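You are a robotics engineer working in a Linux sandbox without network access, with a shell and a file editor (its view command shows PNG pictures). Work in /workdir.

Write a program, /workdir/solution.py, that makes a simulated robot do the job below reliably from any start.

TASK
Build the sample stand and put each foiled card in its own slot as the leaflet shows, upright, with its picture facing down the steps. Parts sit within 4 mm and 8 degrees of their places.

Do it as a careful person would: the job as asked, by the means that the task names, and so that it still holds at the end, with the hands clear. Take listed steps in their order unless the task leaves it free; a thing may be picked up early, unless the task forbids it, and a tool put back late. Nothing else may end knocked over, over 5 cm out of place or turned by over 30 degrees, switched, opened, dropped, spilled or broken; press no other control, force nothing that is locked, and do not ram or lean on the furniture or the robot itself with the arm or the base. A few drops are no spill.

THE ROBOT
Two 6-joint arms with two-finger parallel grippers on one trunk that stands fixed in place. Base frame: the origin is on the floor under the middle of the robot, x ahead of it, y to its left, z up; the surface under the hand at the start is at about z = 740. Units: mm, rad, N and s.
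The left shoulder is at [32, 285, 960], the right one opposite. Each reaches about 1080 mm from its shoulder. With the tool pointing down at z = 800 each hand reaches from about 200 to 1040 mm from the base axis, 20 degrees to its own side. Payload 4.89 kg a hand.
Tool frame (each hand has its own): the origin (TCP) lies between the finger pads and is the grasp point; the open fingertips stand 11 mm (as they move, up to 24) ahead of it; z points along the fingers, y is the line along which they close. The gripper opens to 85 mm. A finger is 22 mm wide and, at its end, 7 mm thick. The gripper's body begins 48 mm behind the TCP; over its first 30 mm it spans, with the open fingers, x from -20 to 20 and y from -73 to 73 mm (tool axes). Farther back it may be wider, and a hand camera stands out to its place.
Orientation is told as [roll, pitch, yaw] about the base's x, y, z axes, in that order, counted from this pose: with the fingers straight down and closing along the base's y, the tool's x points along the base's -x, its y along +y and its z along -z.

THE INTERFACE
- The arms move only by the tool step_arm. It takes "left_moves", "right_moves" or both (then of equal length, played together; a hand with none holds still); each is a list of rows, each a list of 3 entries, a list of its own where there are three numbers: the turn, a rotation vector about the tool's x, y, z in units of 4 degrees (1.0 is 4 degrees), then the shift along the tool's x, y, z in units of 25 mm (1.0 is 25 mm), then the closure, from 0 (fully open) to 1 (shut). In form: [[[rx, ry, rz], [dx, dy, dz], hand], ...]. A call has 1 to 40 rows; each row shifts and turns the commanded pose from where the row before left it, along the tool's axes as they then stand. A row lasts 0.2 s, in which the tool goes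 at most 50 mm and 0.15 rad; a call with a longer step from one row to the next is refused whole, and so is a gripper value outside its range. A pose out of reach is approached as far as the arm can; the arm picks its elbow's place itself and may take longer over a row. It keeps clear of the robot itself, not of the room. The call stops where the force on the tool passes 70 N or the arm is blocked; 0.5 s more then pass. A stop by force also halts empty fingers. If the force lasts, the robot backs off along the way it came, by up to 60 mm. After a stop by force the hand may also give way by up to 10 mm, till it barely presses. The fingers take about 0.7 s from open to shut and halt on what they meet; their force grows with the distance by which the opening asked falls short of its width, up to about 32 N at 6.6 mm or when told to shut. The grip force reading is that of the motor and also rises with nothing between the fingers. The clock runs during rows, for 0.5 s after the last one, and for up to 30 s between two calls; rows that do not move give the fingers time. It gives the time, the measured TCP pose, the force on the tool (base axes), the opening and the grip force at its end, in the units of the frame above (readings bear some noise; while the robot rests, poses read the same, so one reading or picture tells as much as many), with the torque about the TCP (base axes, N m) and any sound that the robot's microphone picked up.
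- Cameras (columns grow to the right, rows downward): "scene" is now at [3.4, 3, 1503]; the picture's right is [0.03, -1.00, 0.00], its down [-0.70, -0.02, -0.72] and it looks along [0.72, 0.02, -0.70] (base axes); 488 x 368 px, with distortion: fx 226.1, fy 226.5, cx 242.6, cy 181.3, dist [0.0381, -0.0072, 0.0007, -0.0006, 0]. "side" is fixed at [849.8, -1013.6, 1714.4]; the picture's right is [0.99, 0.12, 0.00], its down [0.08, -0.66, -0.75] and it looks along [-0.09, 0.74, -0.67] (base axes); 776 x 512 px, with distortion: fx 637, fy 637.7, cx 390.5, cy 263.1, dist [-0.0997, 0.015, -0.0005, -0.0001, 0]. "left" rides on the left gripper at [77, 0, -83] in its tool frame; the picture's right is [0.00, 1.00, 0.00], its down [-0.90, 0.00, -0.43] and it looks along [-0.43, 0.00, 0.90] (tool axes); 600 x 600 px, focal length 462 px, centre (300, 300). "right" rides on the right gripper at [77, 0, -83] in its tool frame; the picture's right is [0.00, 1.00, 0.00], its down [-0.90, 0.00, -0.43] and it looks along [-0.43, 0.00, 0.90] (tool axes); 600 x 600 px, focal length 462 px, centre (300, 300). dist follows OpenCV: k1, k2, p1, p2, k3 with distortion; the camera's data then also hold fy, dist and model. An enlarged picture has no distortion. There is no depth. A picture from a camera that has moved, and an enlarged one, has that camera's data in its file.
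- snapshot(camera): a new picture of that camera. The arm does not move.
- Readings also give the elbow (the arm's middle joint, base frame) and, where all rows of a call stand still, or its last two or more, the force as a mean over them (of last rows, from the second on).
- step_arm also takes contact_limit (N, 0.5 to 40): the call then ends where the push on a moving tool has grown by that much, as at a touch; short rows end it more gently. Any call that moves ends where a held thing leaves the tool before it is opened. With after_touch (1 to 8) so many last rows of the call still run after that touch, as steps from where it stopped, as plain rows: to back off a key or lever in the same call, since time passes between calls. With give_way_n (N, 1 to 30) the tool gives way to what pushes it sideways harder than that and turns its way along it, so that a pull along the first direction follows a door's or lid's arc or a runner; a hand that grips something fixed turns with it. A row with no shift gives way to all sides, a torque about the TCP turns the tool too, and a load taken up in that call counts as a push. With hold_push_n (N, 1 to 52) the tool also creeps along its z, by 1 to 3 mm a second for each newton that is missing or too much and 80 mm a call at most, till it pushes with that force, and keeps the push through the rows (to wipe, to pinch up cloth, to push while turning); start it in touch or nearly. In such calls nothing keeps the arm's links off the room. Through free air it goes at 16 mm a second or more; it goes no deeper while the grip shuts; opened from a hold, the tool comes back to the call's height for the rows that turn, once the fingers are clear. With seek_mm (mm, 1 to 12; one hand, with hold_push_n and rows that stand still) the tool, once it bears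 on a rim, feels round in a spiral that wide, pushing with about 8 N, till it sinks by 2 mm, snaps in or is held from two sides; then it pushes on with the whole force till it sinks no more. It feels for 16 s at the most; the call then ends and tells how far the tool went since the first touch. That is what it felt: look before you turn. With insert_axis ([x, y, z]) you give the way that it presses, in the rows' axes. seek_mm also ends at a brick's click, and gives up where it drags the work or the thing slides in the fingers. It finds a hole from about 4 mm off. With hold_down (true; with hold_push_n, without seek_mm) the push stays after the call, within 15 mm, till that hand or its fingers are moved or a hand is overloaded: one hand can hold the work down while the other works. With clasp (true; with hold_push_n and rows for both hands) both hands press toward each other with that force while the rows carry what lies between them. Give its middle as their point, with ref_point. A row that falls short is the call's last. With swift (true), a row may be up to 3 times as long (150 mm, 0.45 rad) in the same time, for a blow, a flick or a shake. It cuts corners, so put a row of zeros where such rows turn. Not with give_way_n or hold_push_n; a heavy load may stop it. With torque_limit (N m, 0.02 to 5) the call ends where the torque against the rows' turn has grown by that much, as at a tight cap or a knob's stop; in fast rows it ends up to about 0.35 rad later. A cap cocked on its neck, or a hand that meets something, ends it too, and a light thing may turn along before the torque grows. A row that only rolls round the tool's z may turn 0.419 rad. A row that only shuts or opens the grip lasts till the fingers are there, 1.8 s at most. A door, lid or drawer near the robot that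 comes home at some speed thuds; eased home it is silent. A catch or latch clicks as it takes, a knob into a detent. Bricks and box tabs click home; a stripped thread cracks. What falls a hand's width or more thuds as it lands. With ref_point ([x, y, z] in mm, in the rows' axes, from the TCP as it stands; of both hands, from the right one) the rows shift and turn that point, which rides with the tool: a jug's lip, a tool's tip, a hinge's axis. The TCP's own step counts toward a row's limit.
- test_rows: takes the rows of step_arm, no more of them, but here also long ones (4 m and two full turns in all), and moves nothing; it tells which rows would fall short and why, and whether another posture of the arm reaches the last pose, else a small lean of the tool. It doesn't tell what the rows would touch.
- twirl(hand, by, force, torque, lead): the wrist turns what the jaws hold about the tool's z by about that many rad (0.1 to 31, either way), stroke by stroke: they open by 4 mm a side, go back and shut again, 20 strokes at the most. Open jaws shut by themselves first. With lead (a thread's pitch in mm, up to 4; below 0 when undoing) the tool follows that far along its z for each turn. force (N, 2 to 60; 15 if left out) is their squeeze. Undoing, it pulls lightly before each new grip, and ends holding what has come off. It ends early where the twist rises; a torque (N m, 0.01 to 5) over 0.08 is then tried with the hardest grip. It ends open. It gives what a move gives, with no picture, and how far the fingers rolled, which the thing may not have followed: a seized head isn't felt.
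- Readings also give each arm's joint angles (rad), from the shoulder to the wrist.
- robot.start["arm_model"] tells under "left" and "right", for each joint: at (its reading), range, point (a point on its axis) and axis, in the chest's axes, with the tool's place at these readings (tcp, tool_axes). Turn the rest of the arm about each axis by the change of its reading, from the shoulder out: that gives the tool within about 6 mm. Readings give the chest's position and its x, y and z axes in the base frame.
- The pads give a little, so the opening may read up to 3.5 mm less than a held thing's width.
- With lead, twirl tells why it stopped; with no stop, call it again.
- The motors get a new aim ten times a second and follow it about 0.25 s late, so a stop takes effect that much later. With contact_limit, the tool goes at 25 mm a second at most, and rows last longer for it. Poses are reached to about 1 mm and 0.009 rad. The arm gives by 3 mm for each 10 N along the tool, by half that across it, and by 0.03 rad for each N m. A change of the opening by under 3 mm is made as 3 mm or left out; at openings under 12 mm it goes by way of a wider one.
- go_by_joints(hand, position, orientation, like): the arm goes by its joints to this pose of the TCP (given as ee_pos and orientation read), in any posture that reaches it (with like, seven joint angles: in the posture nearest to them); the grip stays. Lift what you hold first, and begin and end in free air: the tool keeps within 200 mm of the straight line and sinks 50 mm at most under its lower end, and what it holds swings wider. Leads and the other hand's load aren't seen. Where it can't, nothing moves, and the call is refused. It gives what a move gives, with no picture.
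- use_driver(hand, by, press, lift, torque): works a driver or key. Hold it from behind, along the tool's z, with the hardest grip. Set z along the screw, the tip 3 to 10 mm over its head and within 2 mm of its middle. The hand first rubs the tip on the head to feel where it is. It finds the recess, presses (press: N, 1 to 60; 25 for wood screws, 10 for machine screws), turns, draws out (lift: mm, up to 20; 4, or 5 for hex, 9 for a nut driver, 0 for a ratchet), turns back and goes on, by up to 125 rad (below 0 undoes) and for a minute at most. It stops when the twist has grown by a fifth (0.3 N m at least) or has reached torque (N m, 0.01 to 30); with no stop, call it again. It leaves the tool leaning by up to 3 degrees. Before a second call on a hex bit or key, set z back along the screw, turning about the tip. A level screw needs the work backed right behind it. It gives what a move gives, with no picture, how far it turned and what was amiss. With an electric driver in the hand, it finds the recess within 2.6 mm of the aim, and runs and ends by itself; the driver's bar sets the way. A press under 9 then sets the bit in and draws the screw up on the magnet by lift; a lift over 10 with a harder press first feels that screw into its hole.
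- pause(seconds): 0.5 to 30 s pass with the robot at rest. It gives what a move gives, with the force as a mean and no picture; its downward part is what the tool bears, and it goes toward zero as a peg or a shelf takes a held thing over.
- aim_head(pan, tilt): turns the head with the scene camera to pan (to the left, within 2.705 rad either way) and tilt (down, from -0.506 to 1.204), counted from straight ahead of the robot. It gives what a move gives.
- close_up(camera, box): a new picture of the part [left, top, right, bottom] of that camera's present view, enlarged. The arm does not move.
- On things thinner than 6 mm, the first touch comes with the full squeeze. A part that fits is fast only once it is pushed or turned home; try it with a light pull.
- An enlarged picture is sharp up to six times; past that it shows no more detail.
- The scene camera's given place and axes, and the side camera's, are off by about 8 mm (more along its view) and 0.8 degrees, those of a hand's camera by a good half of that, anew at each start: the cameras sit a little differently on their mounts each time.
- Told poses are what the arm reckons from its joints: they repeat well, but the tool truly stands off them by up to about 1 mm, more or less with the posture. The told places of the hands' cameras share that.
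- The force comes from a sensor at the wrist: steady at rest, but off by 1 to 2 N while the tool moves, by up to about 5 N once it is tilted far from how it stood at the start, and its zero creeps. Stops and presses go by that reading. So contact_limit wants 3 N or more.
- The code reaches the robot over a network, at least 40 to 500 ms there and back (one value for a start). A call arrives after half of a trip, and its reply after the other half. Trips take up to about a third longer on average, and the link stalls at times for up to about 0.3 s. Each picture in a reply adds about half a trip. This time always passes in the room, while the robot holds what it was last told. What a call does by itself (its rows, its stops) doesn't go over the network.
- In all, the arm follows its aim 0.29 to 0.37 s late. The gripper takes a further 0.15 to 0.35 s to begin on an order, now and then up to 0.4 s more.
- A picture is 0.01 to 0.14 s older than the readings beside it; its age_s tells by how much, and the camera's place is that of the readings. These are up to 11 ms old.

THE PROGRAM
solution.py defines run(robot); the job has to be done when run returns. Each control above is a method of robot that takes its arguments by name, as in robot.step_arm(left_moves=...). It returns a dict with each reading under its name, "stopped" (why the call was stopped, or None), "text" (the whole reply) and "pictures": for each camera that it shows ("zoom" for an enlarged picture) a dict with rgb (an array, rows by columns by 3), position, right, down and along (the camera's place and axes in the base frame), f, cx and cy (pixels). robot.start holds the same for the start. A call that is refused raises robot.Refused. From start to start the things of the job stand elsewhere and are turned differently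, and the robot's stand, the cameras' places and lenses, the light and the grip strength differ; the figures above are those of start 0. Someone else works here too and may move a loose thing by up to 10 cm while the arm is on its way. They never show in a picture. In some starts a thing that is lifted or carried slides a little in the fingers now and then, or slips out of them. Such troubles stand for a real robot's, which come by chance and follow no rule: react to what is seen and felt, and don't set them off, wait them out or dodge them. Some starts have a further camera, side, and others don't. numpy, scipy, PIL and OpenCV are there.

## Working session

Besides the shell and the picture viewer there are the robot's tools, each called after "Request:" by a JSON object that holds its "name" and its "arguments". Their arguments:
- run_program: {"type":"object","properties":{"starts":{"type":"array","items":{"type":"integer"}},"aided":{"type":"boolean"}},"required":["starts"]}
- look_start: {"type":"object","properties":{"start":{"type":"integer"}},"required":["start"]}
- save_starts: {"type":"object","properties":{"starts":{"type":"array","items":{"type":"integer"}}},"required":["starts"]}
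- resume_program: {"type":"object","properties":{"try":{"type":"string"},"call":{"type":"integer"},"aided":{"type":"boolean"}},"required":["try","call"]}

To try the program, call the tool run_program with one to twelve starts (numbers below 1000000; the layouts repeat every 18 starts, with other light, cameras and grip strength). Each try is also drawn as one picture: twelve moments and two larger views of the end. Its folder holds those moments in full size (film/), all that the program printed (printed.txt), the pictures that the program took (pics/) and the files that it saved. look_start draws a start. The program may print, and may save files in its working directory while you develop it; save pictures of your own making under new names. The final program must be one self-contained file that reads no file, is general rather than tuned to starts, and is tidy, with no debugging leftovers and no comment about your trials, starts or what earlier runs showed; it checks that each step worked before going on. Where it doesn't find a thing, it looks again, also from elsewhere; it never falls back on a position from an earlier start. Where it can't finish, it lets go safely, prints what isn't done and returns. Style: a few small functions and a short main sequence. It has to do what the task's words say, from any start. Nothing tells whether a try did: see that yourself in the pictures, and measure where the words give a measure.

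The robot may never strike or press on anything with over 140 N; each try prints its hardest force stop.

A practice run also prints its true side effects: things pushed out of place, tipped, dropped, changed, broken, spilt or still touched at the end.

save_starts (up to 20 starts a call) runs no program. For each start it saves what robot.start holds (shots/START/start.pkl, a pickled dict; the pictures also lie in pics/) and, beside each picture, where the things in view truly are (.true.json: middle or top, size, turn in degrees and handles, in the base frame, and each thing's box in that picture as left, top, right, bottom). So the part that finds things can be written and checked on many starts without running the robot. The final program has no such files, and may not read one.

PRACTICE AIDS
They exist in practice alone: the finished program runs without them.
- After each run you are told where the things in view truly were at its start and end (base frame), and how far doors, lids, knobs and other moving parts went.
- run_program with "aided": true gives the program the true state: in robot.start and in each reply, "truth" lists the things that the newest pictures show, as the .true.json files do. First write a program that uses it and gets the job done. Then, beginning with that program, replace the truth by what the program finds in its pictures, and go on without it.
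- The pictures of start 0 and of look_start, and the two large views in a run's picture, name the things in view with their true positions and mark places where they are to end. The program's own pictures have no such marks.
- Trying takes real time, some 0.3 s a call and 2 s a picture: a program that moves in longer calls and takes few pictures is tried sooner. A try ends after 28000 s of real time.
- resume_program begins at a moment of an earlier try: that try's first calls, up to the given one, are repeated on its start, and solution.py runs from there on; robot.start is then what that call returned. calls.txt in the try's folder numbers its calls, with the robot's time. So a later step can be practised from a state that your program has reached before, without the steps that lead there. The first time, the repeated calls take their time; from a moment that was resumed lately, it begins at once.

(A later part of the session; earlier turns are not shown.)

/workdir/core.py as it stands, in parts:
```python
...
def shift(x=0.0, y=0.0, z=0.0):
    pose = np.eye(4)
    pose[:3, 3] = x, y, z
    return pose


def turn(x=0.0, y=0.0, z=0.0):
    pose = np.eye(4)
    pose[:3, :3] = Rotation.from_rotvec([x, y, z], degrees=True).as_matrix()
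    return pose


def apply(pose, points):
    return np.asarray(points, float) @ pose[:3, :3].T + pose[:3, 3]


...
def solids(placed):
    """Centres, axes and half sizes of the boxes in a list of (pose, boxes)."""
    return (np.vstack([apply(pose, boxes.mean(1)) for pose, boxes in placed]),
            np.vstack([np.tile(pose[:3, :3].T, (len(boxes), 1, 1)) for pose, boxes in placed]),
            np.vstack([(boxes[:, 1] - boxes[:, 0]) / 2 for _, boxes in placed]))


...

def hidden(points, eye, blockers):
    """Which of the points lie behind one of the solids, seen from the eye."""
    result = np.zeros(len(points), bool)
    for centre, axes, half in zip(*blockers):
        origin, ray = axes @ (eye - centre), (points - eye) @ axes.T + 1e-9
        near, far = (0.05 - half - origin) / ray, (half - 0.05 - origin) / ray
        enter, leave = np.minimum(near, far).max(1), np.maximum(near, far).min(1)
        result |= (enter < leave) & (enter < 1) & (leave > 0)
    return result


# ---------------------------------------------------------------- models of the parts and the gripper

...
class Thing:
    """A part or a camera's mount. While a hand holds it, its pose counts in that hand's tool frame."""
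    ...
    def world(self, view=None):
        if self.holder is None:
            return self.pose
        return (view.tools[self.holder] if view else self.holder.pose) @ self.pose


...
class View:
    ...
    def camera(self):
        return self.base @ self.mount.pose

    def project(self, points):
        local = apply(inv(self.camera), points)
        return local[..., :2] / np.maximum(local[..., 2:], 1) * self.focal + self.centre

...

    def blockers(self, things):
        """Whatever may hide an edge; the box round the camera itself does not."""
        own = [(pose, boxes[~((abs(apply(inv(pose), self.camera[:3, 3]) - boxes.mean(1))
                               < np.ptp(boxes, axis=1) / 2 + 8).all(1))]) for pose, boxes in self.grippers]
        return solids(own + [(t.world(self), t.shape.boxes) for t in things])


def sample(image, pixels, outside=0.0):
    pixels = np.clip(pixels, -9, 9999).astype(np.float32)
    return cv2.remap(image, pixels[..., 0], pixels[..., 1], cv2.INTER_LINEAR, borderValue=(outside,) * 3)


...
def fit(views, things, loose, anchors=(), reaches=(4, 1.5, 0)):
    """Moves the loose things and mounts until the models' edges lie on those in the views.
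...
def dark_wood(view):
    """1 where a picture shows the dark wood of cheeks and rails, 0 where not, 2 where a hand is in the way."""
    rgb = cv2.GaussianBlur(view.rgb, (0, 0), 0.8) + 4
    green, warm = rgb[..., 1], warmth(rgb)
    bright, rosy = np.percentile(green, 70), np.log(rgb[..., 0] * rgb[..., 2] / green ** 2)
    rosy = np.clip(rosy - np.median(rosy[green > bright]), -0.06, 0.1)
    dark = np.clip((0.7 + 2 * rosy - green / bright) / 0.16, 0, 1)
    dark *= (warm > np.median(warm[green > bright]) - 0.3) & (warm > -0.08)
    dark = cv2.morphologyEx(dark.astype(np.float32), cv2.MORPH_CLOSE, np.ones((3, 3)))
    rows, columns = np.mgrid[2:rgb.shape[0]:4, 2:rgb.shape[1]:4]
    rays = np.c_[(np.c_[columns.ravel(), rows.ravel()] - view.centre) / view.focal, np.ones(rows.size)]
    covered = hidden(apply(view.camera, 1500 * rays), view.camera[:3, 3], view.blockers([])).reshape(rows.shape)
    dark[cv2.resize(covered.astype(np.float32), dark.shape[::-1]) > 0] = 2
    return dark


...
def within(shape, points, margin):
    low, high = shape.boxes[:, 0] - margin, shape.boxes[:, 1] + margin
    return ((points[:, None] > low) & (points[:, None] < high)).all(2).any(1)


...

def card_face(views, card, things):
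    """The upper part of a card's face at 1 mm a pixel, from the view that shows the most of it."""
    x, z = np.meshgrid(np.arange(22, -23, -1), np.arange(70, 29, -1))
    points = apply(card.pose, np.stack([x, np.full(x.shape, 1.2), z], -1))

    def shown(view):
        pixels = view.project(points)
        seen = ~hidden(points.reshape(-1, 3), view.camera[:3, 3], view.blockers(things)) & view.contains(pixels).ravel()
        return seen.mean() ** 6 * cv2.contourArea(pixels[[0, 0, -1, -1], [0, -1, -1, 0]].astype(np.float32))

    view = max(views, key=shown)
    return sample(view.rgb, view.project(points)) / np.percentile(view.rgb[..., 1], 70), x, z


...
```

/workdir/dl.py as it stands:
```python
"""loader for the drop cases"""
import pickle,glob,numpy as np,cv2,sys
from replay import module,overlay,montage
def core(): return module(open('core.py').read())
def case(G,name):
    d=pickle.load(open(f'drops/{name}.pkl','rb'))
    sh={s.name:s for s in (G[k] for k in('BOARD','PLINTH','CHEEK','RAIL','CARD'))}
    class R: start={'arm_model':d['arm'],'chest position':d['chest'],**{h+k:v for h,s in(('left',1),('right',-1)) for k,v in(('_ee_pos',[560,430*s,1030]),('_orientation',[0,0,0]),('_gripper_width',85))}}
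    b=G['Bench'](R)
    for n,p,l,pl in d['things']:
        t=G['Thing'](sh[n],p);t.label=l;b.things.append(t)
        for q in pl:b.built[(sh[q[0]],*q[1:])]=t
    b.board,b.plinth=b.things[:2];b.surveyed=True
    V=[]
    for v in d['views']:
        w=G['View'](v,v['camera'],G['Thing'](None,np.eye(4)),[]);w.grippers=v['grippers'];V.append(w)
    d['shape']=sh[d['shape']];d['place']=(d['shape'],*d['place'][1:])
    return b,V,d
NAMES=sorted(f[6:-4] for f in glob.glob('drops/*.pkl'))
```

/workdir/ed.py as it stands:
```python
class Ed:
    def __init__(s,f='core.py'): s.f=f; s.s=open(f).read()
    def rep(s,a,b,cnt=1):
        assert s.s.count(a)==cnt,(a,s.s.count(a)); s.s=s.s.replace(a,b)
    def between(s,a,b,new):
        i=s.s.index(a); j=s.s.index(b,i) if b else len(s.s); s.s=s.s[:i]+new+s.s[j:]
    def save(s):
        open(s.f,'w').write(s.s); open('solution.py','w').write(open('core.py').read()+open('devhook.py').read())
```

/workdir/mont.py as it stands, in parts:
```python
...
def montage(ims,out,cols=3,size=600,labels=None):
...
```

```bash
cd /workdir && python3 - <<'E'
from ed import Ed
e=Ed()
e.between('def hidden(points','# ---------------------------------------------------------------- models','''def entries(eye, rays, blockers):
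    """For each solid and each ray from the eye, after how many of its lengths the ray enters; infinite if never."""
    result = []
    for centre, axes, half in zip(*blockers):
        origin, ray = axes @ (eye - centre), axes @ rays.T + 1e-9
        near, far = (0.05 - half - origin)[:, None] / ray, (half - 0.05 - origin)[:, None] / ray
        enter, leave = np.minimum(near, far).max(0), np.maximum(near, far).min(0)
        result.append(np.where((enter < leave) & (leave > 0), enter, np.inf))
    return np.array(result)


def hidden(points, eye, blockers):
    """Which of the points lie behind one of the solids, seen from the eye."""
    return entries(eye, points - eye, blockers).min(0) < 1


''')
e.rep("return solids(own + [(t.world(self), t.shape.boxes) for t in things])","return solids([(t.world(self), t.shape.boxes) for t in things] + own)")
e.rep('''    def blockers(self, things):''','''    def rays(self):
        """The lines of sight through every third pixel of every third row, in the base frame."""
        rows, columns = np.mgrid[1:self.rgb.shape[0]:3, 1:self.rgb.shape[1]:3]
        flat = (np.dstack([columns, rows]) - self.centre) / self.focal
        return np.dstack([flat, np.ones(rows.shape)]) @ self.camera[:3, :3].T

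    def blockers(self, things):''')
e.between("    rows, columns = np.mgrid[2:","    dark[cv2.resize",'''    eye, rays = view.camera[:3, 3], view.rays()
    covered = np.isfinite(entries(eye, rays.reshape(-1, 3), view.blockers([]))).any(0).reshape(rays.shape[:2])
''')
e.rep('''def card_face(views''','''# Warmth, rosiness and brightness as tones() measures them, counted from those of the board.
TONES = {"wood": (-0.1, 0.36, -0.35), "black": (-0.37, 0.28, -0.45), "blue": (-1.0, 0.44, -0.28), "cream": (-0.23, 0.08, 0)}


def tones(rgb):
    return np.log(rgb + 8.0) @ np.array([[1, 2, 0], [0, -4, 0.35], [-1, 2, 0]])


def evidence(view, things, colour):
    """A coarse picture of the known things' distance, and of whether a pixel has this colour (1) or theirs (-1)."""
    rays = view.rays()
    seen = tones(cv2.medianBlur(view.rgb.astype(np.uint8), 5)[1::3, 1::3]).reshape(-1, 3)
    depths = entries(view.camera[:3, 3], rays.reshape(-1, 3), view.blockers(things))
    front = np.where(np.isfinite(depths.min(0)), depths.argmin(0), -1)
    usual, wanted = seen.copy(), np.median(seen[(front == 0) | (front == 1)], axis=0) + TONES[colour]
    for solid in np.unique(front):
        usual[front == solid] = np.median(seen[front == solid], axis=0)
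    votes = np.clip((norm(seen - usual, axis=1) - norm(seen - wanted, axis=1)) / 0.2, -1, 1) * (front >= 0)
    return np.c_[np.minimum(depths.min(0), 2000), votes].reshape(*rays.shape[:2], 2).astype(np.float32)


def votes_for(view, picture, points):
    """The evidence at points that nothing known hides."""
    depth, votes = np.moveaxis(sample(picture, (view.project(points) - 1) / 3), -1, 0)
    return votes * ((points - view.camera[:3, 3]) @ view.camera[:3, 2] < depth + 5)


def strays(views, things, shape, colour):
    """Poses, best first, in which a shape that may lie any way covers the most of its colour in the views."""
    rng, middle = np.random.default_rng(0), np.array([0, 0, shape.size[2] / 2])
    pictures = [evidence(view, things, colour) for view in views]
    cloud = rng.uniform(-0.5, 0.5, (300, 3)) * shape.size
    cloud = cloud[within(shape, cloud + middle, 0)][:70]

    def covered(centres, spins):
        axes = spins.as_matrix()
        points, total = centres[:, None] + cloud @ axes.swapaxes(1, 2), 0
        for view, picture in zip(views, pictures):
            sight = (centres - view.camera[:3, 3]) / norm(centres - view.camera[:3, 3], axis=1, keepdims=True)
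            total += votes_for(view, picture, points).mean(1) * (abs(sight[:, None] @ axes)[:, 0] @ (1 / shape.size))
        return total

    places = apply(things[0].pose, rng.uniform((-220, -420, 5), (220, 420, 170), (400, 400, 3)))
    support = sum(votes_for(view, picture, places) for view, picture in zip(views, pictures))
    centres = np.repeat(places.reshape(-1, 3)[np.argsort(-support.ravel())[:200]], 20, axis=0)
    spins = Rotation.random(len(centres), rng)
    best = np.argsort(-covered(centres, spins))[:30]
    for scale in np.geomspace(22, 1.5, 24):
        parents = np.repeat(best, 40)
        noise = rng.normal(0, scale, (2, len(parents), 3)) * (np.arange(len(parents)) % 40 > 0)[:, None]
        noise[1, 1::8] += np.eye(3)[rng.integers(3, size=len(parents) // 8)] * rng.choice((90, 180, 270), (len(parents) // 8, 1))
        centres, spins = centres[parents] + noise[0] / 1.5, spins[parents] * Rotation.from_rotvec(noise[1], degrees=True)
        scores = covered(centres, spins).reshape(-1, 40)
        best = scores.argmax(1) + 40 * np.arange(len(scores))
    for k in best[np.argsort(-scores.max(1))]:
        yield shift(*centres[k]) @ turn(*spins[k].as_rotvec(degrees=True)) @ shift(*-middle), scores.ravel()[k]


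def card_face(views''')
e.save()
E
cat > tstray.py <<'E'
from dl import *
import time
G=core();globals().update({k:v for k,v in G.items() if not k.startswith('__')})
np.set_printoptions(precision=1,suppress=True,linewidth=150)
ims=[];lab=[]
for name in [n for n in NAMES if len(sys.argv)<2 or any(n.startswith(a) for a in sys.argv[1:])]:
    b,V,d=case(G,name);sh=d['shape'];t0=time.time()
    P=list(strays(V,b.things,sh,d['label'][0] if d['label'] else 'wood'));t1=time.time()
    T=[t for t in d['truth'] if (d['label'][1] if d['label'] else sh.name) in t['name']]
    mid=shift(z=sh.size[2]/2);out=[];seen=[];best=None
    for p,s in P:
        c=(p@mid)[:3,3]
        if any(norm(c-q)<6 for q in seen) or len(seen)>2: continue
        seen.append(c)
        t=Thing(sh,p);t.pivot=mid[:3,3]
        share=fit(V,b.things+[t],{t:(4,4,4,6,6,6)},reaches=(8,4,1.5,0))[t]
        c2=(t.pose@mid)[:3,3];tr=min(T,key=lambda q:norm(c2-q['centre']))
        out.append('%.2f e%.0f sh %.2f e%.1f tilt %.0f/%d'%(s,norm(c-tr['centre']),share,norm(c2-tr['centre']),np.degrees(np.arccos(t.pose[2,2])),tr['tilt']))
        if best is None or share>best[0]:best=share,t
    print(name,sh.name,d['label'],'%.1fs'%(t1-t0),' | '.join(out))
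E
python3 tstray.py
```

```text
013_0 card ('cream', 'flower') 1.0s 0.63 e1 sh 0.88 e1.7 tilt 179/0 | 0.53 e8 sh 0.26 e7.6 tilt 15/0 | 0.48 e13 sh 0.37 e14.0 tilt 71/0
013_1 card ('blue', 'star') 0.9s 2.03 e0 sh 0.93 e0.8 tilt 111/110
013_2 card ('black', 'wreath') 0.9s 1.25 e170 sh 0.44 e167.9 tilt 97/51 | 1.23 e176 sh 0.74 e170.8 tilt 107/51 | 1.21 e171 sh 0.46 e173.9 tilt 68/51
014_0 card ('black', 'star') 0.9s 0.57 e2 sh 0.96 e0.7 tilt 90/90 | 0.54 e7 sh 0.96 e0.7 tilt 90/90 | 0.46 e15 sh 0.56 e14.3 tilt 3/90
014_1 card ('cream', 'wreath') 0.9s 0.78 e2 sh 0.88 e1.1 tilt 66/66 | 0.69 e10 sh 0.34 e7.3 tilt 57/66 | 0.65 e9 sh 0.29 e6.3 tilt 129/66
014_2 card ('blue', 'flower') 0.9s 1.44 e2 sh 0.87 e0.9 tilt 148/32 | 0.93 e28 sh 0.26 e29.4 tilt 47/32 | 0.92 e10 sh 0.19 e8.0 tilt 61/32
015_0 card ('cream', 'wreath') 1.0s 0.04 e199 sh 0.21 e197.9 tilt 53/11 | 0.03 e214 sh 0.18 e212.1 tilt 141/4 | 0.03 e181 sh 0.17 e182.3 tilt 40/11
015_1 card ('blue', 'flower') 0.9s 1.14 e0 sh 0.91 e0.8 tilt 78/78 | 1.07 e6 sh 0.79 e0.8 tilt 102/78 | 0.59 e15 sh 0.20 e14.5 tilt 101/78
016_0 card ('blue', 'wreath') 1.0s 0.32 e3 sh 0.91 e1.3 tilt 180/0 | 0.31 e8 sh 0.45 e3.4 tilt 173/0 | 0.29 e6 sh 0.23 e9.7 tilt 158/0
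016_1 card ('black', 'flower') 0.9s 1.60 e1 sh 0.96 e0.9 tilt 90/90 | 1.19 e8 sh 0.21 e10.9 tilt 83/90 | 1.08 e27 sh 0.38 e23.9 tilt 89/90
016_2 card ('cream', 'star') 0.9s 1.36 e193 sh 0.99 e192.4 tilt 90/90 | 1.09 e191 sh 0.43 e191.0 tilt 107/90 | 1.01 e185 sh 0.19 e182.5 tilt 82/90
017_0 cheek None 0.9s 0.18 e38 sh 0.15 e36.8 tilt 100/110 | 0.17 e5 sh 0.41 e4.1 tilt 90/110 | 0.16 e13 sh 0.56 e0.4 tilt 103/110
017_1 cheek None 1.2s 0.17 e4 sh 0.26 e7.1 tilt 76/110 | 0.17 e6 sh 0.35 e5.6 tilt 87/110 | 0.17 e10 sh 0.42 e0.9 tilt 100/110
018_0 rail None 1.2s 0.25 e4 sh 0.92 e0.5 tilt 0/0 | 0.22 e38 sh 0.26 e38.4 tilt 19/0 | 0.22 e25 sh 0.22 e23.9 tilt 64/0
018_1 rail None 1.2s 0.28 e1 sh 0.34 e3.1 tilt 144/90 | 0.25 e4 sh 0.38 e2.6 tilt 65/0 | 0.24 e11 sh 0.54 e3.2 tilt 90/90
018_2 rail None 1.1s 0.29 e5 sh 0.90 e1.0 tilt 9/9 | 0.28 e20 sh 0.30 e16.6 tilt 175/9 | 0.28 e15 sh 0.50 e13.6 tilt 171/9
019_0 cheek None 1.9s 0.29 e5 sh 0.92 e0.8 tilt 90/90 | 0.24 e8 sh 0.44 e7.3 tilt 89/90 | 0.22 e22 sh 0.23 e23.4 tilt 103/90
019_1 cheek None 1.2s 0.26 e11 sh 0.36 e8.4 tilt 95/104 | 0.23 e38 sh 0.19 e34.5 tilt 93/104 | 0.21 e39 sh 0.18 e40.2 tilt 95/104
020_0 rail None 1.4s 0.16 e3 sh 0.42 e5.1 tilt 148/0 | 0.15 e10 sh 0.32 e9.7 tilt 143/0 | 0.14 e5 sh 0.30 e3.0 tilt 138/0
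```

```bash
cd /workdir && python3 - <<'E'
from ed import Ed
e=Ed()
e.rep("votes = np.clip((norm(seen - usual, axis=1) - norm(seen - wanted, axis=1)) / 0.2, -1, 1) * (front >= 0)","votes = np.clip((np.minimum(norm(seen - usual, axis=1), 0.4) - norm(seen - wanted, axis=1)) / 0.15, -1, 1)")
e.save()
E
python3 tstray.py; cat > tev.py <<'E'
from dl import *
G=core();globals().update({k:v for k,v in G.items() if not k.startswith('__')})
ims=[]
for name in sys.argv[1:]:
    b,V,d=case(G,name)
    for v in V:
        e=evidence(v,b.things,d['label'][0] if d['label'] else 'wood')[...,1]
        e=cv2.resize(e,v.rgb.shape[1::-1])[...,None]
        ims.append(np.clip(v.rgb*0.5+np.maximum(e,0)*np.array([0,200,0])+np.maximum(-e,0)*np.array([70,0,0]),0,255).astype(np.uint8))
montage(ims,'pics/m.png',5,380,list(range(len(ims))))
E
python3 tev.py 015_0 016_2 013_2 017_0
```

```text
013_0 card ('cream', 'flower') 1.4s 0.66 e1 sh 0.88 e1.7 tilt 179/0 | 0.53 e9 sh 0.26 e8.1 tilt 14/0 | 0.50 e8 sh 0.34 e6.0 tilt 168/0
013_1 card ('blue', 'star') 1.1s 1.92 e1 sh 0.93 e0.8 tilt 111/110
013_2 card ('black', 'wreath') 1.3s 0.73 e1 sh 0.89 e1.1 tilt 51/51 | 0.58 e8 sh 0.29 e5.7 tilt 86/51 | 0.55 e8 sh 0.25 e6.4 tilt 22/51
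014_0 card ('black', 'star') 1.4s 0.54 e1 sh 0.96 e0.7 tilt 90/90 | 0.49 e7 sh 0.37 e5.2 tilt 78/90 | 0.43 e17 sh 0.58 e14.4 tilt 3/90
014_1 card ('cream', 'wreath') 1.3s 0.80 e2 sh 0.88 e1.1 tilt 66/66 | 0.65 e10 sh 0.35 e7.2 tilt 55/66 | 0.64 e10 sh 0.23 e10.0 tilt 26/66
014_2 card ('blue', 'flower') 1.1s 1.34 e1 sh 0.95 e0.9 tilt 148/32 | 0.90 e7 sh 0.27 e6.1 tilt 120/32 | 0.87 e27 sh 0.26 e27.1 tilt 43/32
015_0 card ('cream', 'wreath') 1.2s 0.34 e2 sh 0.74 e0.5 tilt 168/11 | 0.26 e8 sh 0.45 e3.0 tilt 10/11 | 0.04 e242 sh 0.51 e243.5 tilt 24/11
015_1 card ('blue', 'flower') 1.0s 0.98 e1 sh 0.91 e0.8 tilt 78/78 | 0.48 e17 sh 0.27 e15.1 tilt 74/78 | 0.46 e12 sh 0.29 e13.8 tilt 83/78
016_0 card ('blue', 'wreath') 1.3s 1.05 e1 sh 0.85 e1.3 tilt 180/0 | 0.96 e12 sh 0.38 e6.2 tilt 171/0 | 0.94 e6 sh 0.42 e2.8 tilt 174/0
016_1 card ('black', 'flower') 1.0s 1.57 e1 sh 0.96 e0.9 tilt 90/90 | 1.20 e8 sh 0.97 e0.9 tilt 90/90 | 1.07 e28 sh 0.38 e23.9 tilt 89/90
016_2 card ('cream', 'star') 1.1s 0.36 e51 sh 0.20 e45.5 tilt 74/90 | 0.36 e58 sh 0.16 e63.9 tilt 82/90 | 0.35 e52 sh 0.19 e61.6 tilt 82/90
017_0 cheek None 1.3s 0.17 e43 sh 0.12 e40.1 tilt 97/110 | 0.16 e4 sh 0.38 e5.5 tilt 82/110 | 0.16 e7 sh 0.23 e5.0 tilt 79/110
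017_1 cheek None 1.4s 0.17 e34 sh 0.20 e32.6 tilt 101/110 | 0.17 e5 sh 0.26 e7.4 tilt 76/110 | 0.17 e58 sh 0.22 e56.3 tilt 90/110
018_0 rail None 1.1s 0.22 e6 sh 0.91 e0.5 tilt 0/0 | 0.20 e5 sh 0.32 e4.8 tilt 132/0 | 0.20 e25 sh 0.22 e23.8 tilt 65/0
018_1 rail None 1.0s 0.27 e4 sh 0.24 e5.2 tilt 22/90 | 0.24 e16 sh 0.17 e14.1 tilt 27/90 | 0.22 e8 sh 0.29 e4.4 tilt 47/0
018_2 rail None 1.2s 0.27 e6 sh 0.90 e0.9 tilt 9/9 | 0.26 e5 sh 0.23 e3.4 tilt 46/90 | 0.25 e14 sh 0.33 e12.0 tilt 173/9
019_0 cheek None 1.2s 0.29 e3 sh 0.92 e0.8 tilt 90/90 | 0.22 e38 sh 0.15 e38.3 tilt 96/90 | 0.21 e26 sh 0.15 e21.9 tilt 105/90
019_1 cheek None 1.4s 0.25 e10 sh 0.33 e5.0 tilt 98/104 | 0.22 e39 sh 0.26 e34.3 tilt 100/104 | 0.21 e41 sh 0.19 e37.2 tilt 95/104
020_0 rail None 1.5s 0.13 e3 sh 0.37 e4.1 tilt 139/0 | 0.11 e6 sh 0.29 e8.9 tilt 147/0 | 0.11 e6 sh 0.39 e5.2 tilt 172/0
```

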